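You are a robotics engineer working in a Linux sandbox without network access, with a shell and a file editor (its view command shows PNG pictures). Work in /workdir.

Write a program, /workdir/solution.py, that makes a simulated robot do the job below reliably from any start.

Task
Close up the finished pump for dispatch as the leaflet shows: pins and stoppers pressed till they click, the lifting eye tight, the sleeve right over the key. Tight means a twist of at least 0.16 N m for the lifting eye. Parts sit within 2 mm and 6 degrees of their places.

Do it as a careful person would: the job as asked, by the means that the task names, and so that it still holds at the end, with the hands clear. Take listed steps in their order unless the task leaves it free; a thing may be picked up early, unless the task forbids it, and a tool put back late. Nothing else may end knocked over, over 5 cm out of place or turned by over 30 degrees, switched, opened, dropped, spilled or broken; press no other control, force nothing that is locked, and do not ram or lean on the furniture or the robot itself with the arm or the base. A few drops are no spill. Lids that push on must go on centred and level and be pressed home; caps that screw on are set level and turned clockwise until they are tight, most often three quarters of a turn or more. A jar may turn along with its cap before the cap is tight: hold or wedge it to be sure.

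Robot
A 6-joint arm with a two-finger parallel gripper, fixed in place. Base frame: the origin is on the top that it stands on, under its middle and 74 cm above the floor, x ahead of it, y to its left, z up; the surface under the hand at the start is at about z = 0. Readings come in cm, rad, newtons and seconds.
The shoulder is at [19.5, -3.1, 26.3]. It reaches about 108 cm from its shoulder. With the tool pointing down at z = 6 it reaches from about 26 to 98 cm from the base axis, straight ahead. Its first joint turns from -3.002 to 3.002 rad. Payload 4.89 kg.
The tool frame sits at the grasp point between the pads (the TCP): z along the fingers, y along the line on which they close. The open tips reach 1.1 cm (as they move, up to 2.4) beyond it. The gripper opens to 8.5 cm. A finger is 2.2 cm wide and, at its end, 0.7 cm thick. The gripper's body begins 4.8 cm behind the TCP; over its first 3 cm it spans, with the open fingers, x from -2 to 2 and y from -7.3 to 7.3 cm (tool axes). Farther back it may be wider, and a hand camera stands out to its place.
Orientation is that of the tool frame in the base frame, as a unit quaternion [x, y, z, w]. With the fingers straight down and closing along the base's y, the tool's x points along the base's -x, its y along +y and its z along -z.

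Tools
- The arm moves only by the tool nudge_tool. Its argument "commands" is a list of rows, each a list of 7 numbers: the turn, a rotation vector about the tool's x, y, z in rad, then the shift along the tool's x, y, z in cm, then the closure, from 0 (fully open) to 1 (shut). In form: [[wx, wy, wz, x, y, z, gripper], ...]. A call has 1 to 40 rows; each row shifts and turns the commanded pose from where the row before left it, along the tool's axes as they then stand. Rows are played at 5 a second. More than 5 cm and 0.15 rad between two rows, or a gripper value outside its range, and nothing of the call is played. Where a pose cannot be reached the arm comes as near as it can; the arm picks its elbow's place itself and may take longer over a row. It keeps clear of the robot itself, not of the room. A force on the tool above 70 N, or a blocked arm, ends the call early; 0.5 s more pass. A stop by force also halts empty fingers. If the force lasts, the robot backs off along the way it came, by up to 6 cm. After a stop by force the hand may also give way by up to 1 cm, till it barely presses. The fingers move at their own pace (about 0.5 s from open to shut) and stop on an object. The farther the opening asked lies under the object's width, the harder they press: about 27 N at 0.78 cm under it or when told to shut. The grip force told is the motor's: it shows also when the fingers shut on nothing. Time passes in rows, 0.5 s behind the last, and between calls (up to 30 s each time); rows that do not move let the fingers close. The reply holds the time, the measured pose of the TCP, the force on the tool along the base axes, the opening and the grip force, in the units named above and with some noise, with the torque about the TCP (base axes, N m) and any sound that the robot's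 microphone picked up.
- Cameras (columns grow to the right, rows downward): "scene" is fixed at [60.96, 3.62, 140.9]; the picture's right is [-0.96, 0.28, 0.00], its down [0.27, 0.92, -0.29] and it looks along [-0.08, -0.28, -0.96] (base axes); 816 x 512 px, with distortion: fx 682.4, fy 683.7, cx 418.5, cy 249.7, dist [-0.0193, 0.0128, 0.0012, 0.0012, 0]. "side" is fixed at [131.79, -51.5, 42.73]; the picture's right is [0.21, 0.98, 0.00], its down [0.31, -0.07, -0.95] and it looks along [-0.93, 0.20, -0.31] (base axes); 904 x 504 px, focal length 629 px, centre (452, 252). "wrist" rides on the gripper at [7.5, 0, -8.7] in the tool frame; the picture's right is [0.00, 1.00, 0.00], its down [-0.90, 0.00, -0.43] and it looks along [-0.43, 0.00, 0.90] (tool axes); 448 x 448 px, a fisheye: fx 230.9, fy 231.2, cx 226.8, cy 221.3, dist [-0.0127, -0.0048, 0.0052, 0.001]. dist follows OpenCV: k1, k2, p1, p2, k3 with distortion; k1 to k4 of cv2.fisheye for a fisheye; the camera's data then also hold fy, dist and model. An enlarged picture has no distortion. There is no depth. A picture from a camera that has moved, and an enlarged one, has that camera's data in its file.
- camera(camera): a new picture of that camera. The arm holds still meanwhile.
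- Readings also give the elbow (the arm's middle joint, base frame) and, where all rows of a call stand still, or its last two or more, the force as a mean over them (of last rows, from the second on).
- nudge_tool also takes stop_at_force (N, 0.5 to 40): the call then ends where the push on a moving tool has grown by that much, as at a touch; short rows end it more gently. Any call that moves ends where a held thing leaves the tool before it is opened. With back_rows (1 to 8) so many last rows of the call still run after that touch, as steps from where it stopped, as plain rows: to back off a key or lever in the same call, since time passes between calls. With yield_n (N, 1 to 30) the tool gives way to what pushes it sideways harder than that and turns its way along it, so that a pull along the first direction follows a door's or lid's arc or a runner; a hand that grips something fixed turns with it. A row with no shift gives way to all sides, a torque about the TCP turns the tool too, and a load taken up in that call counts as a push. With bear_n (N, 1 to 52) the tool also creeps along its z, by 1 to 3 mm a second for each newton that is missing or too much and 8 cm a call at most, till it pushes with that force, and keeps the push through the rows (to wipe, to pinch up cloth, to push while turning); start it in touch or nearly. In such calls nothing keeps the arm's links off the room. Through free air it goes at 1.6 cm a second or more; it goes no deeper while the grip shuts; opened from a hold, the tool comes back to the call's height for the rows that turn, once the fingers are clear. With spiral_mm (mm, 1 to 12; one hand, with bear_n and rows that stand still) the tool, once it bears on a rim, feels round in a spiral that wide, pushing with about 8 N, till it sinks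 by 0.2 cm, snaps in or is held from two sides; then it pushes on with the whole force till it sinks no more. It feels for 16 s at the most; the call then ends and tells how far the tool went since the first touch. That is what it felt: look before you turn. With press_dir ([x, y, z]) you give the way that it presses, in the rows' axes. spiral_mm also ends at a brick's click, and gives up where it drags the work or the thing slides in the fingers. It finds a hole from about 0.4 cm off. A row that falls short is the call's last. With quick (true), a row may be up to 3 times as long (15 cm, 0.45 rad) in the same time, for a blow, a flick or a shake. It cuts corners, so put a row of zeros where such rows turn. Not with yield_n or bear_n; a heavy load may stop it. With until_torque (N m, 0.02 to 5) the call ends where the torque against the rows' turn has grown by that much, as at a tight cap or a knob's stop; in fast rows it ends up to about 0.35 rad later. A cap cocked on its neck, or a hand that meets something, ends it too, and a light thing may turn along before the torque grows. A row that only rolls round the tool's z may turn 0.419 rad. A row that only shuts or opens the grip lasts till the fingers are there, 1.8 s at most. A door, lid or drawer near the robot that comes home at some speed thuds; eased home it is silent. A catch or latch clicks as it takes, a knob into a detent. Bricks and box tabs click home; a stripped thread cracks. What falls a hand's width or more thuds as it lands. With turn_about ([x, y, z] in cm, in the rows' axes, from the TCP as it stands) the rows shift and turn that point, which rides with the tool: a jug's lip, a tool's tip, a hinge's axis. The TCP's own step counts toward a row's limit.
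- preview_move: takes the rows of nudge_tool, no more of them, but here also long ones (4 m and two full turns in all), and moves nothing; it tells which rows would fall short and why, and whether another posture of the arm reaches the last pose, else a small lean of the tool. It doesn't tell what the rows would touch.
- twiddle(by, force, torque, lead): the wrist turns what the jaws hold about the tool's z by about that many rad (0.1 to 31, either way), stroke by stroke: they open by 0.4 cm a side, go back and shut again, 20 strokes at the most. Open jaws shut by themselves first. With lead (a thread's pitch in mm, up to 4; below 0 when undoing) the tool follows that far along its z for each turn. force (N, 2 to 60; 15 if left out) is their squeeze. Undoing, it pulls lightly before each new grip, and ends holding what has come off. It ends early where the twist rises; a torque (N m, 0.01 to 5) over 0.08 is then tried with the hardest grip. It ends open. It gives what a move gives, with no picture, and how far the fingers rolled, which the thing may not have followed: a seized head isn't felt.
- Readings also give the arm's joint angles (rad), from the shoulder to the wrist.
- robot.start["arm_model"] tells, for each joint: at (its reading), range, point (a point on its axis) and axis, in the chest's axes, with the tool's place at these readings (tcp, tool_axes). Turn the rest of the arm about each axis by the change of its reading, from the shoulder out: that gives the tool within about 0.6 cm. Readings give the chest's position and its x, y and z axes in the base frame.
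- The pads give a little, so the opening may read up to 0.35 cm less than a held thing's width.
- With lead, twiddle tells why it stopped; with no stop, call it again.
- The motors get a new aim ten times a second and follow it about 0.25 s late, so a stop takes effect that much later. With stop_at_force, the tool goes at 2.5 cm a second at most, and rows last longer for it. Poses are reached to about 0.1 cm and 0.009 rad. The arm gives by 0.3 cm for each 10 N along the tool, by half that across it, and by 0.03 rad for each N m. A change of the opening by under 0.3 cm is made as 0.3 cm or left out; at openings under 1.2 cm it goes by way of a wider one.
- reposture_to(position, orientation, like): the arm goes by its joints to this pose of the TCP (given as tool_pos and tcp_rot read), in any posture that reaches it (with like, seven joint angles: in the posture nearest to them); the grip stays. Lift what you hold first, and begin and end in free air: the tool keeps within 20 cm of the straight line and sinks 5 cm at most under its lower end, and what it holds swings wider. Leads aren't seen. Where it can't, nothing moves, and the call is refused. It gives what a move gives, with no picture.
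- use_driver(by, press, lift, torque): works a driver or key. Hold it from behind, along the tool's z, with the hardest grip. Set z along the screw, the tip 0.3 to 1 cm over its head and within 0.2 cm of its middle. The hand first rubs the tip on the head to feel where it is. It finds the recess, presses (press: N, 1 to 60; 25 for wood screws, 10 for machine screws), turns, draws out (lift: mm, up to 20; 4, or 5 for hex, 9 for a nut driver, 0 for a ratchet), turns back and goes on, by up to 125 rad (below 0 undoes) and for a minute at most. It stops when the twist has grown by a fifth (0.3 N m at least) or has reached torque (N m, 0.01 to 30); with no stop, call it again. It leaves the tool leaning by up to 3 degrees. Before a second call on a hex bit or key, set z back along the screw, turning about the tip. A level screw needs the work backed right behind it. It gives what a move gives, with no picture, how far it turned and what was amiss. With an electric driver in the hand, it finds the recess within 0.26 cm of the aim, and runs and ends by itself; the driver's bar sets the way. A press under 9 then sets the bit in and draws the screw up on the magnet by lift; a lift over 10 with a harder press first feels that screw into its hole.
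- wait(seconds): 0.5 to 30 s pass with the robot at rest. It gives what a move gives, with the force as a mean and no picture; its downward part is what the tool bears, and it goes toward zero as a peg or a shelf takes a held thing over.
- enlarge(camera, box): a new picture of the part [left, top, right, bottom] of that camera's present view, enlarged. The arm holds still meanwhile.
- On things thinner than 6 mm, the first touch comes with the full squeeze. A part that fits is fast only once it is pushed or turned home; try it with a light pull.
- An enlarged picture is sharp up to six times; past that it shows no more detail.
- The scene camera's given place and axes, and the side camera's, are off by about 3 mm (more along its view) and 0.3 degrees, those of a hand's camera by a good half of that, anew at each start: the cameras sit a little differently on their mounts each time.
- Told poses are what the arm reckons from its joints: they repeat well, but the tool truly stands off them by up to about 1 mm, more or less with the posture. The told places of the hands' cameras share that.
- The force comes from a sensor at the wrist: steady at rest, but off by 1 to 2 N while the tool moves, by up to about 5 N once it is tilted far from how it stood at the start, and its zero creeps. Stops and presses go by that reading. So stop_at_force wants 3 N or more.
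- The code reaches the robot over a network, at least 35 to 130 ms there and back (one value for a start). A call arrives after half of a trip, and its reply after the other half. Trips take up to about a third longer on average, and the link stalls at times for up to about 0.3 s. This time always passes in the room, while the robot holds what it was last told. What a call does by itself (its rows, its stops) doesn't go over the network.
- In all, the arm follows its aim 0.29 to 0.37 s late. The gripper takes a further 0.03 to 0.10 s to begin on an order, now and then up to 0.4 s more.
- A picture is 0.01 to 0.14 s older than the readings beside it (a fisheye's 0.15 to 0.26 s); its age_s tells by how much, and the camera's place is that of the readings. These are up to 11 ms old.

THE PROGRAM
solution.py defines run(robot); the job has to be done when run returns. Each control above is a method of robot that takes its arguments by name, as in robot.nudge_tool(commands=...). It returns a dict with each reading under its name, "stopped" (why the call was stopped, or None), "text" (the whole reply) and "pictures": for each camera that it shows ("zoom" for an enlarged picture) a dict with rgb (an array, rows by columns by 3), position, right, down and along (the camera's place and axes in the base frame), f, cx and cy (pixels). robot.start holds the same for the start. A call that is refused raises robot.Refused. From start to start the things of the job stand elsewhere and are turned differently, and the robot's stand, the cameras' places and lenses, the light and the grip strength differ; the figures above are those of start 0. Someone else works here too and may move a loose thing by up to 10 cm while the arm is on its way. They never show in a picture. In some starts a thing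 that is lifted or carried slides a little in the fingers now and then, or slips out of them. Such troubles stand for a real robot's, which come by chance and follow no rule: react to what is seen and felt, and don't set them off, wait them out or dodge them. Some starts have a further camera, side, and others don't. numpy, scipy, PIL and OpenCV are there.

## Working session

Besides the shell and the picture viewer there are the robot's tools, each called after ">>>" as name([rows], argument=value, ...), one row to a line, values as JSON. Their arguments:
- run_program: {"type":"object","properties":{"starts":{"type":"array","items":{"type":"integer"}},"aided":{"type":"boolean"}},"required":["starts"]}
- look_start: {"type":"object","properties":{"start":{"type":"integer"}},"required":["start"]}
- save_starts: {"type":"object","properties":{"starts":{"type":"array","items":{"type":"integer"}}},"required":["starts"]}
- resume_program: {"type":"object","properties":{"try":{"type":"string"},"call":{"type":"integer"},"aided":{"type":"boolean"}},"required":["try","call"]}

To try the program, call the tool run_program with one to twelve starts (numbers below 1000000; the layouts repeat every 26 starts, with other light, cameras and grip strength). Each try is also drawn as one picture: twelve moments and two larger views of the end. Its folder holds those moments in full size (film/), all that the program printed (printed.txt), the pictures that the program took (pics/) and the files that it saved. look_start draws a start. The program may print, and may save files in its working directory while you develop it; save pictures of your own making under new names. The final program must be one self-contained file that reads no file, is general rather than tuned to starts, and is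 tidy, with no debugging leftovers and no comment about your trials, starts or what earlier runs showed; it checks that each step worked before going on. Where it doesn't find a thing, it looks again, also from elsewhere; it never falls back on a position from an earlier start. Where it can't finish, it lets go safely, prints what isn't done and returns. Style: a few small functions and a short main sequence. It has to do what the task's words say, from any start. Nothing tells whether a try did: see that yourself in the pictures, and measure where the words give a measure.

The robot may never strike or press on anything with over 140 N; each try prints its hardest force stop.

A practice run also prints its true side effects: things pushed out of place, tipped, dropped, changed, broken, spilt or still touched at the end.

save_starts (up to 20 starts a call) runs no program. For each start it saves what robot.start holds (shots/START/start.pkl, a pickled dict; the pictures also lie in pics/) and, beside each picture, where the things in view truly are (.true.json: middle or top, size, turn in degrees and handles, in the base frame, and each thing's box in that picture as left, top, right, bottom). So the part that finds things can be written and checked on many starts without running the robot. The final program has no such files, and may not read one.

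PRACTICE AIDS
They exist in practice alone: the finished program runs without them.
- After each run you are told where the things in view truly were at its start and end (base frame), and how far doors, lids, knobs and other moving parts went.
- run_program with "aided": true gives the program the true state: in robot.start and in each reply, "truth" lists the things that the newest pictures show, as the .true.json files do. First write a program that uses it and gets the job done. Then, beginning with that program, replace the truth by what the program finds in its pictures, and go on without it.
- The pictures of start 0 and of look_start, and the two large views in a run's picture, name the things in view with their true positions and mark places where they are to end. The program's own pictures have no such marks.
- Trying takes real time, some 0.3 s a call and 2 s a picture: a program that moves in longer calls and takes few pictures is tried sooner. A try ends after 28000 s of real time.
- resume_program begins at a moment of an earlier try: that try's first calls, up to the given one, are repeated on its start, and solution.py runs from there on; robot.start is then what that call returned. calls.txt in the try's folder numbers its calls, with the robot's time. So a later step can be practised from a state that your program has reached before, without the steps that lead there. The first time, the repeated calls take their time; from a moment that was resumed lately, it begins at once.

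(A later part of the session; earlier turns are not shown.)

```bash
cd /workdir && cat src/a_geometry.py src/b_models.py; cat t37.py t36.py mk.py x/only.py
```

```text
"""Closes up the pump as its leaflet shows: seals, covers, pins, stoppers, eye, key and sleeve.

Things are found by fitting their outlines to pictures.  Grasps and paths are chosen against a
model of the bench and of the arm, and each part is set in by feel and then looked at.
Lengths are in cm, angles in rad and forces in N.  A pose is a 4 x 4 matrix.
"""
import itertools
import math
from contextlib import suppress
from dataclasses import dataclass, field, replace

import cv2
import numpy as np
from numpy.linalg import inv, norm
from scipy.optimize import least_squares
from scipy.sparse.csgraph import shortest_path
from scipy.spatial.transform import Rotation

X, Y, Z = np.eye(3)
PI = math.pi


class Setback(Exception):
    """A step did not work; the message tells how."""


# ---------------------------------------------------------------- geometry

def pose(place=(0, 0, 0), turn=(0, 0, 0)):
    result = np.eye(4)
    result[:3, :3] = cv2.Rodrigues(np.array(turn, float))[0]
    result[:3, 3] = place
    return result


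def frame(x, z, place):
    """The pose at place with these x and z axes."""
    return np.vstack([np.column_stack([x, np.cross(z, x), z, place]), [0, 0, 0, 1]])


def spins(count):
    """So many poses, evenly turned about z."""
    return np.array([pose(turn=2 * PI * i / count * Z) for i in range(count)])


def apply(poses, points):
    return points @ poses[..., :3, :3].swapaxes(-1, -2) + poses[..., None, :3, 3]


def unit(vectors):
    return vectors / (norm(vectors, axis=-1, keepdims=True) + 1e-12)


def turn_between(a, b):
    """The rotation vector from pose a to pose b, in a's axes."""
    return Rotation.from_matrix(a[:3, :3].T @ b[:3, :3]).as_rotvec()


def grid(reach, step):
    """Level offsets within a disc."""
    ticks = step * np.arange(-(reach // step), reach // step + 1)
    return np.array([(x, y, 0) for x in ticks for y in ticks if math.hypot(x, y) <= reach])


def loop(half_x, half_y, corner, z):
    """A closed line round a rectangle with rounded corners."""
    angles = np.arange(4)[:, None] * PI / 2 + np.linspace(0, PI / 2, 13)
    x = np.array([[1], [-1], [-1], [1]]) * (half_x - corner) + corner * np.cos(angles)
    y = np.array([[1], [1], [-1], [-1]]) * (half_y - corner) + corner * np.sin(angles)
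    points = np.column_stack([x.ravel(), y.ravel(), np.full(x.size, z)])
    return np.vstack([points, points[:1]])


def circle(radius, z, x=0.0, y=0.0):
    return loop(radius, radius, radius, z) + (x, y, 0)


@dataclass
class Block:
    """A rectangle with rounded corners, drawn out along the z of its frame."""
    half_x: float
    half_y: float
    corner: float
    bottom: float
    top: float
    at: np.ndarray = field(default_factory=pose)
    bore: float = 0.0
    bevel: float = 0.0

    def distance(self, points):
        local = apply(inv(self.at), points)
        x = abs(local[:, 0]) - self.half_x + self.corner
        y = abs(local[:, 1]) - self.half_y + self.corner
        across = np.hypot(x.clip(0), y.clip(0)) + np.maximum(x, y).clip(None, 0) - self.corner
        if self.bore:
            across = np.maximum(across, self.bore - np.hypot(local[:, 0], local[:, 1]))
        along = np.maximum(self.bottom - local[:, 2], local[:, 2] - self.top)
        return np.hypot(across.clip(0), along.clip(0)) + np.maximum(across, along).clip(None, 0)

    def lines(self):
        """The block's rims, and its upright edges as tubes: (points, tube radius) for each."""
        a, b, r, cut = self.half_x, self.half_y, self.corner, self.bevel
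        rims = [loop(a, b, r, self.bottom + cut), loop(a, b, r, self.top - cut)]
        if cut:
            rims += [loop(a - cut, b - cut, max(r - cut, 0), z) for z in (self.bottom, self.top)]
        if self.bore:
            rims += [circle(self.bore, z) for z in (self.bottom + cut, self.top - cut)]
        corners = sorted({(i * (a - r), j * (b - r)) for i in (-1, 1) for j in (-1, 1)})
        tubes = [np.array([(x, y, self.bottom + cut), (x, y, self.top - cut)]) for x, y in corners]
        return [(apply(self.at, p), 0) for p in rims] + [(apply(self.at, p), r) for p in tubes]


def rod(radius, bottom, top, **more):
    return Block(radius, radius, radius, bottom, top, **more)


class Shape:
    """Solid blocks and the lines that show in a picture; grain is the size of a telling detail."""

    def __init__(self, grain, drawn=(), plain=(), lines=(), tubes=()):
        self.grain, self.blocks = grain, [*drawn, *plain]
        corners = np.vstack([points for block in self.blocks for points, _ in block.lines()])
        self.centre = (corners.min(0) + corners.max(0)) / 2
        self.radius = norm(corners - self.centre, axis=1).max()
        self.corners = corners
        self.skin = corners[np.unique(corners // (self.radius / 3), axis=0, return_index=True)[1]]
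        strokes = [line for block in drawn for line in block.lines()]
        strokes += [(np.array(line, float), 0) for line in lines] + list(tubes)
        self.marks = np.vstack([np.empty((0, 7)), *(self.marks_along(*s) for s in strokes)])

    def marks_along(self, points, radius):
        """Evenly spaced rows of place, direction and signed tube radius along a line."""
        run = np.r_[0, np.cumsum(norm(np.diff(points, axis=0), axis=1))]
        count = max(1, round(run[-1] / min(0.35, 1.5 * self.grain)))
        stops = (np.arange(count) + 0.5) * run[-1] / count
        before, after = (np.column_stack([np.interp(stops + step, run, c) for c in points.T])
                         for step in (-0.04, 0.04))
        marks = np.hstack([(before + after) / 2, unit(after - before)])
        return np.vstack([np.c_[marks, np.full(count, r)] for r in sorted({radius, -radius})])


@dataclass(eq=False)
class Thing:
    """A shape at a pose."""
    name: str
    shape: Shape
    pose: np.ndarray

    @property
    def centre(self):
        return apply(self.pose, self.shape.centre[None])[0]

    def at(self, new_pose):
        return Thing(self.name, self.shape, new_pose)


def distances(things, points, limit):
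    """How far each point is from the nearest thing, up to limit; negative inside."""
    flat = points.reshape(-1, 3)
    result = np.full(len(flat), float(limit))
    low, high = flat.min(0, initial=np.inf), flat.max(0, initial=-np.inf)
    for thing in things:
        centre, reach = thing.centre, thing.shape.radius + limit
        if norm(centre - centre.clip(low, high)) < reach:
            near = np.flatnonzero(((flat - centre) ** 2).sum(1) < reach ** 2)
            local = (flat[near] - thing.pose[:3, 3]) @ thing.pose[:3, :3]
            for block in thing.shape.blocks:
                result[near] = np.minimum(result[near], block.distance(local))
    return result.reshape(points.shape[:-1])


def first_hit(start, end, things):
    """Where the line from start to end first meets one of the things; its end if it meets none."""
    points = np.linspace(start, end, 200)
    return points[[*np.flatnonzero(distances(things, points, 1) < 0), -1][0]]


# ---------------------------------------------------------------- the things of the job
# A part's frame lies in the face on which it is seated, with z pointing out of its seat.

TOP = 13.2                                            # the pump's upper faces
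KEYWAY, SMALL_PORT, BOSS, LARGE_PORT, VENTS = -13.25, -4.85, 0.75, 7.15, 13.55    # along its x
LARGE_HOLES = [(x, y) for x in (-1.8, 1.8) for y in (-3.5, 3.5)]
SMALL_HOLES = [(0, -2.9), (0, 2.9)]
PIN_HOLES = ([(LARGE_PORT + x, y) for x, y in LARGE_HOLES]
             + [(SMALL_PORT + x, y) for x, y in SMALL_HOLES])
STOPPER_HOLES = [(VENTS, -2.1), (VENTS, 2.1)]
RACK_HOLES = [(x, y) for x in (-5.7, -1.9, 1.9) for y in (-2, 2)]
AXLE = pose(6.2 * Z, PI / 2 * Y)                      # z runs along the shaft
EYE_RING = pose(2.2 * Z, PI / 2 * Y)
BOARD = pose(-9.65 * Y, math.radians(62) * X)         # the leaflet's leaning face


def pump_shape():
    large, small, boss, vents = (pose(x * X) for x in (LARGE_PORT, SMALL_PORT, BOSS, VENTS))
    discs = [(2, -10.92), (3.98, -9.85), (5.78, -9.37), (5.78, -8.35)]
    return Shape(
        0.35,
        drawn=[rod(1.5, -15.82, -10.9, at=AXLE, bevel=0.1)],
        plain=[rod(1.95, -10.9, -9.9, at=AXLE), rod(3.9, -9.9, -9.3, at=AXLE),
               rod(5.75, -9.35, -8.3, at=AXLE), rod(5.3, -8.3, 15.8, at=AXLE),
               Block(2.95, 4.74, 0.8, 7, TOP, large, bore=2.5), rod(1.52, 9, TOP, at=boss),
               Block(2.35, 4.04, 0.8, 7, TOP, small, bore=1.8),
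               Block(1.35, 3.55, 0.8, 9, TOP - 0.1, vents),
               *(Block(1.5, 5.9, 0, 0, 2, pose(x * X)) for x in (-6.5, 11))],
        lines=[apply(large, loop(2.95, 4.74, 0.8, TOP)), apply(small, loop(2.35, 4.04, 0.8, TOP)),
               apply(vents, loop(1.35, 3.55, 0.8, TOP - 0.1)), loop(2.05, 0.55, 0, 7.6) + KEYWAY * X,
               circle(2.5, TOP, LARGE_PORT), circle(1.78, TOP - 0.5, LARGE_PORT),
               circle(1.8, TOP, SMALL_PORT), circle(1.08, TOP - 0.5, SMALL_PORT),
               circle(1.52, TOP, BOSS), circle(0.49, TOP, BOSS),
               *(circle(0.44, TOP, *hole) for hole in PIN_HOLES),
               *(circle(0.68, TOP - 0.1, *hole) for hole in STOPPER_HOLES),
               *(apply(AXLE, circle(*disc)) for disc in discs)])


def leaflet_shape():
    rows = [[(-20, v, 0), (20, v, 0)] for v in (1, 14.2, 27.3)]
    columns = [[(u, 1, 0), (u, 27.3, 0)] for u in range(-20, 21, 8)]
    return Shape(0.45, plain=[Block(21, 15, 0, -1, 0, BOARD @ pose(15 * Y)),
                              Block(21, 3, 0, 0, 18, pose(7 * Y))],
                 lines=[apply(BOARD, np.array(line)) for line in rows + columns])


def seal_shape(radius, **more):
    return Shape(0.1, [rod(radius, 0.05, 0.42, bore=radius - 0.55, **more)])


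def cover_shape(half_x, half_y, spigot, holes):
    return Shape(0.15, [Block(half_x, half_y, 0.8, 0, 0.5, bevel=0.07), rod(1, 0.35, 2.1, bevel=0.15)],
                 [rod(spigot, -0.8, 0)],
                 [circle(spigot - 0.1, -0.8), *(circle(0.43, z, *hole) for hole in holes for z in (0, 0.43))],
                 [(np.outer([-0.7, 0], Z), spigot)])


def plug_shape(head, high, shank, long, cut):
    """A head on a shank, each given by its radius and length, and cut back at its free end."""
    return Shape(0.08, [rod(head, 0, high - cut)],
                 [rod(head - cut, 0, high), rod(shank, cut - long, 0), rod(shank - cut, -long, 0)],
                 [circle(head - cut, high), circle(shank - cut, -long)],
                 [(np.outer([cut - long, 0], Z), shank)])


def eye_shape():
    """Its ring looks the same whichever way the shank points, and so is only dotted."""
    dots = apply(EYE_RING @ spins(18), np.array([(1.45, -0.05, 0), (1.45, 0.05, 0)]))
    return Shape(0.1, [rod(0.46, -1.25, 0), rod(1.2, 0, 0.3)],
                 [rod(1.8, -0.3, 0.3, at=EYE_RING, bore=1.15), rod(0.98, 0.3, 0.5), rod(0.75, 0.3, 0.7)],
                 [circle(0.75, 0.7)], [(dot, 0.43) for dot in dots])


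def sleeve_shape():
    blocks, corners = [], spins(16)[np.arange(1, 18, 2) % 16, :3, 0] / math.cos(PI / 8)
    lines = [circle(2.2, 0), *([2.5 * corner + 0.1 * Z, 2.5 * corner + 6.2 * Z] for corner in corners[:8])]
    for flat, cut in ((2.5, 0.1), (2.4, 0)):          # the body, and its ends within their bevels
        blocks += [Block(flat, flat * math.tan(PI / 8), 0, cut, 6.3 - cut, at) for at in spins(8)[:4]]
        lines += [flat * corners + z * Z for z in (cut, 6.3 - cut)]
    return Shape(0.15, plain=blocks, lines=lines)


MOUTH = Shape(0.15, plain=[rod(2.2, 0, 0.1)], lines=[circle(2.2, 0)])       # the sleeve's open end
SHAPES = {
    'pump': pump_shape(),
    'leaflet': leaflet_shape(),
    'rest': Shape(0.2, [Block(8.5, 3, 0.2, 0, 0.35), Block(0.75, 2.7, 0, 0, 1.35, pose(-5.2 * X)),
                        Block(0.7, 2, 0, 0, 1.35, pose(1.2 * X)),
                        Block(1.4, 0.45, 0, 0, 1.35, pose(6.2 * X))]),
    'rack': Shape(0.2, [Block(7.7, 3.8, 0.2, 0, 2.1)],
                  lines=[circle(0.44, 2.1, *hole) for hole in [*RACK_HOLES, (5.7, 0)]]),
    'large seal': seal_shape(2.4),
    'small seal': seal_shape(1.7),
    'large cover': cover_shape(2.8, 4.6, 1.7, LARGE_HOLES),
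    'small cover': cover_shape(2.2, 3.9, 1.0, SMALL_HOLES),
    'pin': plug_shape(0.7, 1.2, 0.375, 1.6, 0.14),
    'stopper': plug_shape(0.98, 1.4, 0.64, 0.8, 0.1),
    'eye': eye_shape(),
    'key': Shape(0.1, [Block(2, 0.5, 0.2, 0, 0.9, bevel=0.05)]),
    'sleeve': sleeve_shape(),
}
from t36 import *
def later(r,s,k,call):
    L,N=getlog(r,s); N=unplain(N); b=state(r,s,k)
    t=[kk['thing'] for i,a,kk in N if i==call and a[0]=='locate'][0]
    b.loose=[x for x in b.loose if x.name!=t.name]+[t]
    return b,t
def why(b,part):
    things=b.things(but=part); print((inv(b.pump.pose)@part.pose).round(2))
    print([(t.name,(inv(b.pump.pose)@t.pose)[:3,3].round(1)) for t in things if norm(t.centre-part.centre)<35 and t in b.loose+b.fixed])
    for hold,tool in grasps(part,KINDS[part.name].holds):
        q=joints(tool); hand=hand_balls(hold.wide)
        if np.isnan(q).any(): continue
        g=[(gaps(q,hand,[t])[0].min(),t.name,gaps(q,hand,[t])[0].argmin()) for t in things]; gg=gaps(q,hand,[])
        self_=(distances([part],apply(tool,hand[:,:3]),5)-hand[:,3]).min()
        if min(g)[0]>-1.2 and gg[1].min()>-1: print(hold.width,hold.aside,(inv(b.pump.pose)@tool)[:3,2].round(2),(inv(b.pump.pose)@tool)[:3,0].round(2),'%.2f %s %d'%min(g),'bench %.2f arm %.1f self %.2f'%(gg[1].min(),gg[2].min(),self_),'joints',np.minimum(q-JOINT_RANGE[0],JOINT_RANGE[1]-q).min().round(2))
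if __name__=='__main__':
    b,t=later(31,88,12,454); why(b,t)
    b,t=later(31,89,9,543); R=ranked_grasps(t,KINDS['pin'].holds,b.things(but=t)); print(len(R),[(round(c,1),h.width,round(math.degrees(math.acos(-(t.pose@g)[2,2])))) for c,h,g in R[:12]]); print(free_spots(b,t)); print((inv(b.pump.pose)@t.pose).round(2),[(x.name,(inv(b.pump.pose)@x.pose)[:3,3].round(1)) for x in b.fixed])
from dev import *
def state(r,s,k):
    L,N=getlog(r,s); N=unplain(N)
    return Bench(**[kk['state'] for i,a,kk in N if 'state' in kk and a[1]==k][0]['bench'])
if __name__=='__main__':
  for r,s,k in ((28,35,13),(28,39,9),(29,45,1),(29,43,9),(28,35,9)):
    b=state(r,s,k); print(r,s,k,[(t.name,t.centre.round(1)) for t in b.loose if t.name==SEATS[k].name])
    for part in b.loose:
        if part.name==SEATS[k].name:
            R=ranked_grasps(part,KINDS[part.name].holds,b.things(but=part)); print('  ',len(R),[(round(c,1),h.width,h.aside,round(math.degrees(math.acos(-(part.pose@g)[2,2])))) for c,h,g in R[:5]], 'stand',distances([STAND],part.centre[None],20), [ (t.name,round(norm(t.centre-part.centre),1)) for t in b.things(but=part) if norm(t.centre-part.centre)<12])
"""mk.py RUN START SEAT [LAST] [extra files]: builds a solution.py that resumes at that seat"""
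import sys,pickle,base64,os
r,s,seat=map(int,sys.argv[1:4]); last=int(sys.argv[4]) if len(sys.argv)>4 else 99
L,N=pickle.load(open(f'/workdir/runs/{r:03d}_start{s}/log.pkl','rb'))
i,a,k=[n for n in N if n[1][0]=='STATE' and n[1][1]==seat][-1]
open('x/res.py','w').write(f"\n\nimport pickle, base64\nRESUME = pickle.loads(base64.b64decode({base64.b64encode(pickle.dumps(dict(call=i,seat=seat,last=last,state=k['state'])))!r}))\n")
os.system('./build.sh x/res.py '+' '.join(sys.argv[5:])+' x/log.py'); print(f'resume {r:03d}_start{s} call {i}')
ONLY = [2, 3, 4, 10, 12, 13, 14]
```

```bash
cd /workdir && export OPENBLAS_NUM_THREADS=1 && cat dev.py ed.py x/log.py | head -150; timeout 500 python t37.py | cut -c1-400 | tail -30
```

```text
"""offline helpers: loads the program's modules into one namespace"""
import glob,pickle,json,sys,time
_src=''.join(open(f).read() for f in sorted(glob.glob('/workdir/src/[a-w]_*.py')))
open('/tmp/prog.py','w').write(_src)
exec(compile(_src,'/tmp/prog.py','exec'))
from tools import load,truth,sheet
np.set_printoptions(precision=3,suppress=True,linewidth=170)
def campose(s): return frame(s['right'],s['along'],s['position'])
def undist(s):
    s=dict(s)
    if 'dist' in s:
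        K=np.array([[s['f'],0,s['cx']-.5],[0,s['fy'],s['cy']-.5],[0,0,1]]); K2=K.copy(); K2[1,1]=s['f']
        s['rgb']=cv2.undistort(s['rgb'],K,np.array(s['dist']),None,K2)
    return s
def pic(s,mount=np.eye(4)): return Picture(undist(s),campose(s)@mount)
def draw(p,things,screens=(),k=1,box=None):
    im=cv2.resize(p.rgb.astype(np.uint8),None,fx=k,fy=k,interpolation=cv2.INTER_CUBIC)
    for t in things:
        for m in p.project(outline([t],p,[s for s in screens if s is not t]).mean(1)):
            if np.all(np.abs(m)<5000): cv2.circle(im,tuple(int(v) for v in np.round((m*k-0.5)*16)),12,(0,255,0),-1,cv2.LINE_AA,4)
    if box is not None:
        c=(p.project(things[0].centre)*k).astype(int); im=cv2.getRectSubPix(im,(box,box),(float(c[0]),float(c[1])))
    return im
def label(im,t):
    im=np.ascontiguousarray(im); cv2.putText(im,str(t),(4,14),0,0.45,(255,0,255),1); return im
def thing(n,T): return Thing(n,SHAPES[n],T)
def xyyaw(T): return np.r_[T[:3,3],math.degrees(math.atan2(T[1,0],T[0,0]))]
def oldlog(r): return pickle.load(open(glob.glob(f'/workdir/runs/{int(r):03d}_*/log.pkl')[0],'rb'))
def getlog(r,s):
    d=f'/workdir/runs/{int(r):03d}_start{s}'; L,N=pickle.load(open(d+'/log.pkl','rb'))
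    files=iter(sorted(glob.glob(d+'/pics/*_zoom.png'),key=lambda f:int(f.split('/')[-1].split('_')[0])))
    for i,e in enumerate(L):
        for k,p in e[2]['pictures'].items(): p['path']=next(files,None) if k=='zoom' else f'{d}/pics/000_{k}.png'
    return L,N
def shot_of(entry,key='zoom'):
    s=dict(entry[2]['pictures'][key]); s['rgb']=cv2.imdecode(s.pop('png'),1) if 'png' in s else cv2.imread(s['path'])[...,::-1].copy(); return s
def tpose(r): return pose(r['tool_pos'],Rotation.from_quat(r['tcp_rot']).as_rotvec())
def unplain(x):
    if isinstance(x, (list, tuple)) and len(x) >= 3 and isinstance(x[0], str) and x[0] == 'thing':
        shape = Shape(1, plain=[Block(x[3][0], x[3][1], 1, 0, 14)]) if x[1] == 'bin' else seal_shape(x[3][0], at=x[3][2] if np.ndim(x[3][2]) else np.diag([1, x[3][2], 1, 1])) if 'seal' in x[1] and len(x) > 3 else SHAPES.get(x[1])
        return Thing(x[1], shape, x[2])
    if isinstance(x, (list, tuple)): return [unplain(y) for y in x]
    if isinstance(x, dict): return {k: unplain(v) for k, v in x.items()}
    return x
def note(*a,**k): pass
def sub(f,a,b,n=1):
    f='/workdir/src/'+f.removesuffix('.py')+'.py' if '/' not in f else f
    s=open(f).read(); assert s.count(a)>=1,(f,a); open(f,'w').write(s.replace(a,b) if n==0 else s.replace(a,b,n))
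def between(f,a,b,new):
    f='/workdir/src/'+f.removesuffix('.py')+'.py' if '/' not in f else f
    s=open(f).read(); i=s.index(a); j=s.index(b,i+1) if b else len(s); open(f,'w').write(s[:i]+new+s[j:])


import pickle, time, traceback, base64
class Logged:
    def __init__(s, robot):
        s._r, s.start, s.Refused = robot, dict(robot.start), robot.Refused
        s.log = [('start', {}, s.pack(robot.start))] * (1 + (RESUME['call'] if 'RESUME' in globals() else 0))
    def pack(s, reply):
        out = {k: v for k, v in reply.items() if k != 'pictures'}; out['pictures'] = {}
        for k, p in (reply.get('pictures') or {}).items():
            out['pictures'][k] = {**{a: b for a, b in p.items() if a != 'rgb'}}
        return out
    def __getattr__(s, name):
        def call(**kw):
            reply = getattr(s._r, name)(**kw); s.log.append((name, kw, s.pack(reply))); return reply
        return call
NOTES, LINES = [], []
def note(*a, **k):
    NOTES.append((len(ROBOT.log) - 1, a, plain(k)))
    LINES.append(' '.join([f'[{len(ROBOT.log) - 1}]', *[str(np.round(x, 2) if isinstance(x, (float, np.ndarray)) else x) for x in a]]))
_print = print
def print(*a): _print(f'[{len(ROBOT.log) - 1}]', *a); note('PRINT', *map(str, a))
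def plain(x):
    if isinstance(x, Thing):
        b = x.shape.blocks[0]
        return ('thing', x.name, x.pose.copy(), (b.half_x, b.half_y, b.at.copy()))
    if isinstance(x, (list, tuple)): return [plain(y) for y in x]
    if isinstance(x, dict): return {k: plain(v) for k, v in x.items()}
    return x.copy() if isinstance(x, np.ndarray) else x
def unplain(x):
    if isinstance(x, (list, tuple)) and len(x) >= 3 and isinstance(x[0], str) and x[0] == 'thing':
        shape = Shape(1, plain=[Block(x[3][0], x[3][1], 1, 0, 14)]) if x[1] == 'bin' else seal_shape(x[3][0], at=x[3][2] if np.ndim(x[3][2]) else np.diag([1, x[3][2], 1, 1])) if 'seal' in x[1] and len(x) > 3 else SHAPES.get(x[1])
        return Thing(x[1], shape, x[2])
    if isinstance(x, (list, tuple)): return [unplain(y) for y in x]
    if isinstance(x, dict): return {k: unplain(v) for k, v in x.items()}
    return x
_fill, _take_stock, _run, ALL_SEATS = fill, take_stock, run, list(SEATS)
def fill(arm, bench, seat):
    lenses = {k: {**{a: b for a, b in p.items() if a != 'rgb'}, 'shape': p['rgb'].shape} for k, p in ROBOT.start['pictures'].items()}
    note('STATE', ALL_SEATS.index(seat), seat.name, round(time.process_time()), state=dict(arm={k: v for k, v in vars(arm).items() if k not in ('robot', 'hold')}, bench=vars(bench), lenses=lenses))
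    if 'RESUME' in globals() and ALL_SEATS.index(seat) > RESUME['last']: raise KeyboardInterrupt
    return _fill(arm, bench, seat)
_scan, _hunt, SURVEYS = scan, hunt, []
def scan(arm, bench, side):
    n = len(ROBOT.log); _scan(arm, bench, side)
    if len(ROBOT.log) > n: note('SCAN', len(ROBOT.log) - n, 'lacks', bench.lacking(), round(time.process_time()))
def hunt(arm, bench, near):
    n = len(ROBOT.log); _hunt(arm, bench, near); SURVEYS.append(len(ROBOT.log) - n)
    note('SURVEY', SURVEYS[-1], 'lacks', bench.lacking(), round(time.process_time()))
    if sum(SURVEYS) > 500: print('too many surveys'); raise KeyboardInterrupt
def take_stock(arm):
    if 'RESUME' not in globals(): return _take_stock(arm)
    state = unplain(RESUME['state']); vars(arm).update(state['arm']); bench = Bench(**state['bench'])
    if 'experiment' in globals(): experiment(arm, bench); raise KeyboardInterrupt
    return bench
def run(robot):
    global ROBOT
    np.set_printoptions(precision=3, suppress=True, linewidth=200)
    ROBOT = Logged(robot); t0 = time.process_time()
    if 'RESUME' in globals():
        ROBOT.start = dict(tool_pos=[0, 0, 0], tcp_rot=[0, 0, 0, 1], ft_force=[0] * 3, torque=[0] * 3, gripper_width=0, gripper_force=0, pictures={k: {**p, 'rgb': np.zeros(p['shape'])} for k, p in RESUME['state']['lenses'].items()})
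        del SEATS[:RESUME['seat']]
    if 'ONLY' in globals(): SEATS[:] = [ALL_SEATS[i] for i in ONLY]
    try:
        _run(ROBOT)
    except KeyboardInterrupt: pass
    except Exception:
        print(traceback.format_exc()[-900:])
    finally:
        pickle.dump((ROBOT.log, NOTES), open('log.pkl', 'wb')); open('notes.txt', 'w').write('\n'.join(LINES) + '\n'); _print('calls', len(ROBOT.log), 'cpu', round(time.process_time() - t0))
[[ 0.21 -0.11 -0.97  0.17]
 [-0.02 -0.99  0.11 -4.82]
 [-0.98  0.   -0.21  1.28]
 [ 0.    0.    0.    1.  ]]
[('leaflet', array([-2. , 22.4, -0. ])), ('rack', array([28.2, -9.9,  0. ])), ('rest', array([ -3.2, -12.8,   0. ])), ('sleeve', array([-20.8,   1.7,   2.5])), ('key', array([  3. , -12.2,   1.4]))]
5.3 0.0 [ 0.05  0.5  -0.87] [-0.09 -0.86 -0.5 ] -1.14 pump 40 bench 0.09 arm 5.8 self 0.46 joints 0.58
5.3 0.0 [ 0.05  0.5  -0.87] [0.09 0.86 0.5 ] -1.14 pump 92 bench 0.09 arm 5.8 self 0.46 joints 0.58
5.3 0.0 [ 0.07  0.61 -0.79] [-0.09 -0.78 -0.62] -0.73 pump 40 bench 0.09 arm 5.7 self 0.46 joints 0.62
5.3 0.0 [ 0.07  0.61 -0.79] [0.09 0.78 0.62] -0.73 pump 92 bench 0.09 arm 5.7 self 0.46 joints 0.62
5.3 0.0 [ 0.08  0.7  -0.71] [-0.08 -0.7  -0.71] -0.69 pump 29 bench 0.09 arm 5.6 self 0.46 joints 0.6
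5.3 0.0 [-0.17  0.69 -0.71] [ 0.17 -0.69 -0.71] -0.88 pump 89 bench 0.09 arm 5.8 self 0.57 joints 0.39
5.3 0.0 [ 0.08  0.7  -0.71] [0.08 0.7  0.71] -0.69 pump 54 bench 0.09 arm 5.6 self 0.46 joints 0.6
5.3 0.0 [-0.17  0.69 -0.71] [-0.17  0.69  0.71] -0.88 pump 43 bench 0.09 arm 5.8 self 0.57 joints 0.75
5.3 0.0 [ 0.09  0.79 -0.6 ] [0.07 0.6  0.8 ] -0.68 pump 54 bench 0.09 arm 5.5 self 0.45 joints 0.53
5.3 0.0 [-0.2   0.77 -0.6 ] [-0.15  0.58  0.8 ] -0.57 pump 59 bench 0.09 arm 5.7 self 0.58 joints 0.71
5.3 0.0 [ 0.09  0.86 -0.5 ] [0.05 0.5  0.87] -0.67 pump 54 bench 0.10 arm 5.4 self 0.44 joints 0.47
5.3 0.0 [ 0.39  0.77 -0.5 ] [0.22 0.45 0.87] -1.00 pump 92 bench 0.10 arm 5.2 self 0.56 joints 0.3
5.3 0.0 [-0.21  0.84 -0.5 ] [-0.12  0.48  0.87] -0.65 pump 59 bench 0.10 arm 5.7 self 0.60 joints 0.67
76 [(np.float64(2.7), 1.4, 15), (np.float64(2.8), 1.4, 15), (np.float64(2.8), 1.4, 15), (np.float64(2.8), 1.4, 15), (np.float64(2.8), 1.4, 15), (np.float64(3.0), 1.4, 0), (np.float64(3.0), 1.4, 15), (np.float64(3.1), 1.4, 15), (np.float64(3.3), 1.4, 0), (np.float64(3.6), 1.4, 0), (np.float64(3.7), 1.4, 30), (np.float64(4.0), 1.4, 15)]
[array([  2.413, -51.283,  -0.   ]), array([ -0.435, -42.804,  -0.   ]), array([ 15.124, -44.182,  -0.   ]), array([ 23.668, -69.618,  -0.   ])]
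[[ 0.72  0.69  0.    9.03]
 [ 0.69 -0.72 -0.01 11.02]
 [-0.    0.01 -1.    1.22]
 [ 0.    0.    0.    1.  ]] [('leaflet', array([-7. , 23.8,  0. ])), ('bin', array([-52.,  45.,  -0.])), ('bin', array([43., 33., -0.]))]
```

```bash
cd /workdir && grep -n "STATE 12" runs/031_start83/notes.txt; awk '/STATE 12/{f=1} /STATE 13/{f=0} f' runs/031_start83/notes.txt | grep -v "confirm\|rank\|leads\|free" | cut -c1-200 | head -90
```

```text
194:[361] STATE 12 eye 134
[361] STATE 12 eye 134
[361] PLAN eye 5.47 False [ 97.89 -10.75   0.95] width 3.8 tilts [15. 15.]
[364] hover eye 0.71 [ 0.28 -0.18  0.  ]  0.71 1.0
[368] gripped 3.6 16.2 3.8 [-0.07 -0.    0.07] True
[380] locate eye 0.61 [60.87  9.69  0.96] [ 0.98 -0.01 -0.21]
[380] locate eye 0.61 [60.87  9.69  0.96] [ 0.98 -0.01 -0.21]
[380] PLAN eye 2.09 True [60.87  9.69  0.96] width 3.8 tilts [53. 49.]
[383] hover eye 0.7 [ 0.07 -0.04 -0.  ]  0.7 1.0
[387] gripped 3.77 27.4 3.8 [ 0.03 -0.07 -0.03] True
[390] hand eye 0.51 [0.07 0.   0.  ] [-0. -0. -0.] slid 0.55 [-0.09 -0.01  0.29] [ 0.   -0.03 -0.01] 27.5
[390] pump [-0.03  0.04  0.04]
[393] in [ 0.06 -0.04  1.13] 0.8 [ 0.7 -1.6  0.6] True False 28.0
[393] in [ 0.06 -0.04  1.13] 0.8 [ 0.7 -1.6  0.6] True False 28.0
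[399] examine eye 0.32 0.51 [0.17 0.18 0.32 0.32] [0.03 0.07 1.25] [-0.03  0.03  1.48]
[399] examine eye 0.32 0.13 [0.17 0.18 0.32 0.32] [0.03 0.07 1.25] [-0.03  0.03  1.48]
[399] PRINT eye: the eye does not stand in its hole
[403] examine eye 0.36 0.38 [0.2  0.36 0.15 0.33] [-0.54 -0.33  0.36] [-0.01  0.01  2.35]
[403] examine eye 0.36 0.34 [0.2  0.36 0.15 0.33] [-0.54 -0.33  0.36] [-0.01  0.01  2.35]
[414] locate eye 0.13 [55.89 -4.76 13.34] [ 0.02 -0.18 -0.98]
[414] locate eye 0.13 [55.89 -4.76 13.34] [ 0.02 -0.18 -0.98]
[418] locate eye 0.26 [60.85 -1.02 14.5 ] [ 0.32 -0.01  0.95]
[418] locate eye 0.26 [60.85 -1.02 14.5 ] [ 0.32 -0.01  0.95]
[422] locate eye 0.49 [68.87 -6.7  12.63] [ 0.28 -0.07 -0.96]
[422] locate eye 0.49 [68.87 -6.7  12.63] [ 0.28 -0.07 -0.96]
[422] SURVEY 0 lacks [] 266
[422] PLAN eye 19.36 False [68.87 -6.7  12.63] width 0.92 tilts [53.  9.]
[425] hover eye 0.42 [ 0.18  0.19 -0.  ]  0.44 0.7
[429] gripped 0.0 18.0 0.92 [ 0.06 -0.08 -0.12] True
[431] PRINT eye: the fingers missed the eye
[435] examine eye 0.32 0.41 [0.27 0.24 0.32 0.2 ] [ 0.01 -0.09  1.01] [-0.01  0.04  2.36]
[435] examine eye 0.32 0.23 [0.27 0.24 0.32 0.2 ] [ 0.01 -0.09  1.01] [-0.01  0.04  2.36]
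[446] locate eye 0.41 [68.45 -6.12 15.29] [0.03 0.29 0.96]
[446] locate eye 0.41 [68.45 -6.12 15.29] [0.03 0.29 0.96]
[450] locate eye 0.22 [ 67.2  -19.21   2.04] [-0.52 -0.44  0.73]
[450] locate eye 0.22 [ 67.2  -19.21   2.04] [-0.52 -0.44  0.73]
[454] locate eye 0.25 [ 66.69 -18.02   3.37] [-0.61  0.35  0.71]
[454] locate eye 0.25 [ 66.69 -18.02   3.37] [-0.61  0.35  0.71]
[482] SCAN 28 lacks ['eye'] 440
[509] SCAN 27 lacks ['eye'] 526
[513] locate eye 0.21 [68.22 18.53  2.19] [-0.54 -0.39  0.74]
[513] locate eye 0.21 [68.22 18.53  2.19] [-0.54 -0.39  0.74]
[517] locate eye 0.21 [61.31 21.79  0.96] [-0.95  0.24 -0.21]
[517] locate eye 0.21 [61.31 21.79  0.96] [-0.95  0.24 -0.21]
[521] locate eye 0.16 [45.6  25.52  3.62] [ 0.04 -0.03  1.  ]
[521] locate eye 0.16 [45.6  25.52  3.62] [ 0.04 -0.03  1.  ]
[527] locate eye 0.46 [68.59 -2.98 12.73] [ 0.01 -0.52 -0.85]
[527] locate eye 0.46 [68.59 -2.98 12.73] [ 0.01 -0.52 -0.85]
[527] SURVEY 73 lacks [] 605
[527] PLAN eye 19.08 False [68.59 -2.98 12.73] width 3.8 tilts [ 0. 52.]
[530] hover eye 0.39 [-0.23 -0.51 -0.  ] MOVED 0.58 0.65
[530] PRINT eye: no eye is to be had
[534] examine eye 0.31 0.4 [0.25 0.24 0.31 0.21] [ 0.   -0.09  1.  ] [0.   0.05 2.35]
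[534] examine eye 0.31 0.21 [0.25 0.24 0.31 0.21] [ 0.   -0.09  1.  ] [0.   0.05 2.35]
[545] locate eye 0.48 [68.58 -3.06 12.62] [ 0.08 -0.5  -0.86]
[545] locate eye 0.48 [68.58 -3.06 12.62] [ 0.08 -0.5  -0.86]
[545] SURVEY 0 lacks [] 644
[545] PLAN eye 19.53 False [68.58 -3.06 12.62] width 3.8 tilts [ 0. 55.]
[548] hover eye 0.49 [ 0.01 -0.26  0.  ] MOVED 0.62 0.65
[548] PRINT eye: no eye is to be had
[552] examine eye 0.3 0.4 [0.24 0.26 0.3  0.21] [-0.01 -0.09  1.  ] [0.01 0.04 2.36]
[552] examine eye 0.3 0.2 [0.24 0.26 0.3  0.21] [-0.01 -0.09  1.  ] [0.01 0.04 2.36]
[563] locate eye 0.42 [69.04 -2.28 12.54] [ 0.32 -0.09 -0.94]
[563] locate eye 0.42 [69.04 -2.28 12.54] [ 0.32 -0.09 -0.94]
[567] locate eye 0.47 [68.11 -6.27 12.69] [-0.41  0.29 -0.87]
[567] locate eye 0.47 [68.11 -6.27 12.69] [-0.41  0.29 -0.87]
[567] SURVEY 0 lacks [] 697
[567] PRINT eye: no eye is to be had
[571] examine eye 0.32 0.38 [0.27 0.29 0.32 0.21] [ 0.03 -0.08  1.01] [-0.01  0.03  2.36]
[571] examine eye 0.32 0.26 [0.27 0.29 0.32 0.21] [ 0.03 -0.08  1.01] [-0.01  0.03  2.36]
[582] locate eye 0.44 [68.83 -6.99 12.57] [ 0.2  -0.24 -0.95]
[582] locate eye 0.44 [68.83 -6.99 12.57] [ 0.2  -0.24 -0.95]
[582] SURVEY 0 lacks [] 725
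[582] PLAN eye 19.75 False [68.83 -6.99 12.57] width 0.92 tilts [38. 55.]
[585] hover eye 0.44 [-0.15  0.34 -0.  ]  0.43 0.66
[589] gripped 0.0 22.7 0.92 [-0.02 -0.12 -0.15] True
[591] PRINT eye: the fingers missed the eye
[595] examine eye 0.34 0.44 [0.18 0.34 0.18 0.26] [-0.54 -0.33  0.33] [ 0.   -0.01  1.58]
[595] examine eye 0.34 0.25 [0.18 0.34 0.18 0.26] [-0.54 -0.33  0.33] [ 0.   -0.01  1.58]
[606] locate eye 0.37 [68.36 -5.86 14.65] [-0.08  0.59  0.8 ]
[606] locate eye 0.37 [68.36 -5.86 14.65] [-0.08  0.59  0.8 ]
[610] locate eye 0.1 [64.77 -7.44 12.24] [ 0.47  0.53 -0.7 ]
[610] locate eye 0.1 [64.77 -7.44 12.24] [ 0.47  0.53 -0.7 ]
[614] locate eye 0.33 [68.64 -1.47 12.76] [ 0.1   0.62 -0.78]
[614] locate eye 0.33 [68.64 -1.47 12.76] [ 0.1   0.62 -0.78]
[643] SCAN 29 lacks ['eye'] 882
[670] SCAN 27 lacks ['eye'] 966
[674] locate eye 0.2 [68.26 18.65  2.28] [-0.57 -0.28  0.78]
[674] locate eye 0.2 [68.26 18.65  2.28] [-0.57 -0.28  0.78]
[678] locate eye 0.2 [63.44 21.14  0.95] [ 0.92 -0.34 -0.21]
[678] locate eye 0.2 [63.44 21.14  0.95] [ 0.92 -0.34 -0.21]
```

```bash
cd /workdir && for d in runs/03[01]_start*; do echo -n "$d: "; awk '/STATE 12/{f=1} /STATE 13/{f=0} f' $d/notes.txt | grep "\] in \|PLAN" | awk '{ if ($2=="PLAN") printf "P(%s) ", $0 ~ /True/ ? "s" : "d"; else printf "%s ", $0 }' | sed 's/\[[0-9]*\] in//g' | cut -c1-260; echo; done
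```

```text
runs/030_start48: P(d) P(d) P(s)  [-0.12 -0.    0.95] 0.8 [-1.  -1.2  3.3] False False 31.9  [-0.12 -0.    0.95] 0.8 [-1.  -1.2  3.3] False False 31.9 

runs/030_start49: P(s) P(s)  [-0.07  0.03  1.02] 0.8 [ 1.4 -5.1 -0.8] True False 42.5  [-0.07  0.03  1.02] 0.8 [ 1.4 -5.1 -0.8] True False 42.5 

runs/030_start50: P(d) P(s)  [-0.05 -0.01  0.93] 0.8 [-0.2  1.  -0.6] True False 25.3  [-0.05 -0.01  0.93] 0.8 [-0.2  1.  -0.6] True False 25.3 

runs/030_start51: P(d) P(s)  [-0.02 -0.02  0.99] 0.8 [ 1.7  1.5 -1.7] True False 33.8  [-0.02 -0.02  0.99] 0.8 [ 1.7  1.5 -1.7] True False 33.8 

runs/030_start62: 
runs/030_start63: 
runs/030_start64: P(s)  [-0.   -0.    1.11] 0.8 [-1.9 -1.8 -0.1] True False 40.4  [-0.   -0.    1.11] 0.8 [-1.9 -1.8 -0.1] True False 40.4 

runs/030_start66: P(d) P(d) P(d) P(d) P(s)  [-0.06 -0.    0.95] 0.8 [ 0.7  0.  -1.4] True False 32.3  [-0.06 -0.    0.95] 0.8 [ 0.7  0.  -1.4] True False 32.3 

runs/030_start67: P(d) P(s)  [-0.06  0.02  0.95] 0.8 [ 0.8 -0.7 -2.7] True False 42.0  [-0.06  0.02  0.95] 0.8 [ 0.8 -0.7 -2.7] True False 42.0 

runs/030_start72: P(d) P(s)  [-0.02 -0.02  0.92] 0.8 [-2.9 -3.9  0.5] True False 31.9  [-0.02 -0.02  0.92] 0.8 [-2.9 -3.9  0.5] True False 31.9 

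runs/031_start78: P(d) P(s)  [0.01 0.09 0.81] 0.8 [ 1.3 -2.4  1.6] True False 37.4  [0.01 0.09 0.81] 0.8 [ 1.3 -2.4  1.6] True False 37.4 

runs/031_start79: P(s)  [0.03 0.02 0.91] 0.8 [-1.2 -0.4 -1.3] False False 33.0  [0.03 0.02 0.91] 0.8 [-1.2 -0.4 -1.3] False False 33.0 

runs/031_start80: P(d) P(s)  [-0.01 -0.07  0.94] 0.8 [-3.3 -0.1  0.7] True False 22.7  [-0.01 -0.07  0.94] 0.8 [-3.3 -0.1  0.7] True False 22.7 

runs/031_start81: P(d) P(s)  [-0.05  0.01  0.92] 0.8 [ 0.1 -3.5 -2. ] True False 27.2  [-0.05  0.01  0.92] 0.8 [ 0.1 -3.5 -2. ] True False 27.2 

runs/031_start82: P(d) P(d) P(s)  [-0.03 -0.01  0.93] 0.8 [-1.7  2.4 -0.4] True False 27.3  [-0.03 -0.01  0.93] 0.8 [-1.7  2.4 -0.4] True False 27.3 

runs/031_start83: P(d) P(s)  [ 0.06 -0.04  1.13] 0.8 [ 0.7 -1.6  0.6] True False 28.0  [ 0.06 -0.04  1.13] 0.8 [ 0.7 -1.6  0.6] True False 28.0 P(d) P(d) P(d) P(d) P(d) P(d) P(s) P(s)  [-0.03  0.05  0.91] 0.8 [ 1.4 -0.4 -3.5] True False 27.4  [-0.03  0.05  0.91] 0.8 [ 1.4 -0.4 

runs/031_start84: P(d) P(s)  [-0.14  0.01  0.98] 0.8 [-1.7 -5.1 -1.7] True False 34.5  [-0.14  0.01  0.98] 0.8 [-1.7 -5.1 -1.7] True False 34.5 

runs/031_start85: P(s)  [-0.04 -0.02  1.03] 0.8 [-0.5  0.9  0.4] True False 34.8  [-0.04 -0.02  1.03] 0.8 [-0.5  0.9  0.4] True False 34.8 

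runs/031_start86: P(d) P(s)  [-0.03  0.02  1.06] 0.8 [-0.3 -1.6  2.7] True False 22.3  [-0.03  0.02  1.06] 0.8 [-0.3 -1.6  2.7] True False 22.3 

runs/031_start87: P(d) P(s)  [-0.08  0.03  0.95] 0.8 [ 2.   0.5 -1.2] True False 39.5  [-0.08  0.03  0.95] 0.8 [ 2.   0.5 -1.2] True False 39.5 

runs/031_start88: P(s) 

runs/031_start89: 
```

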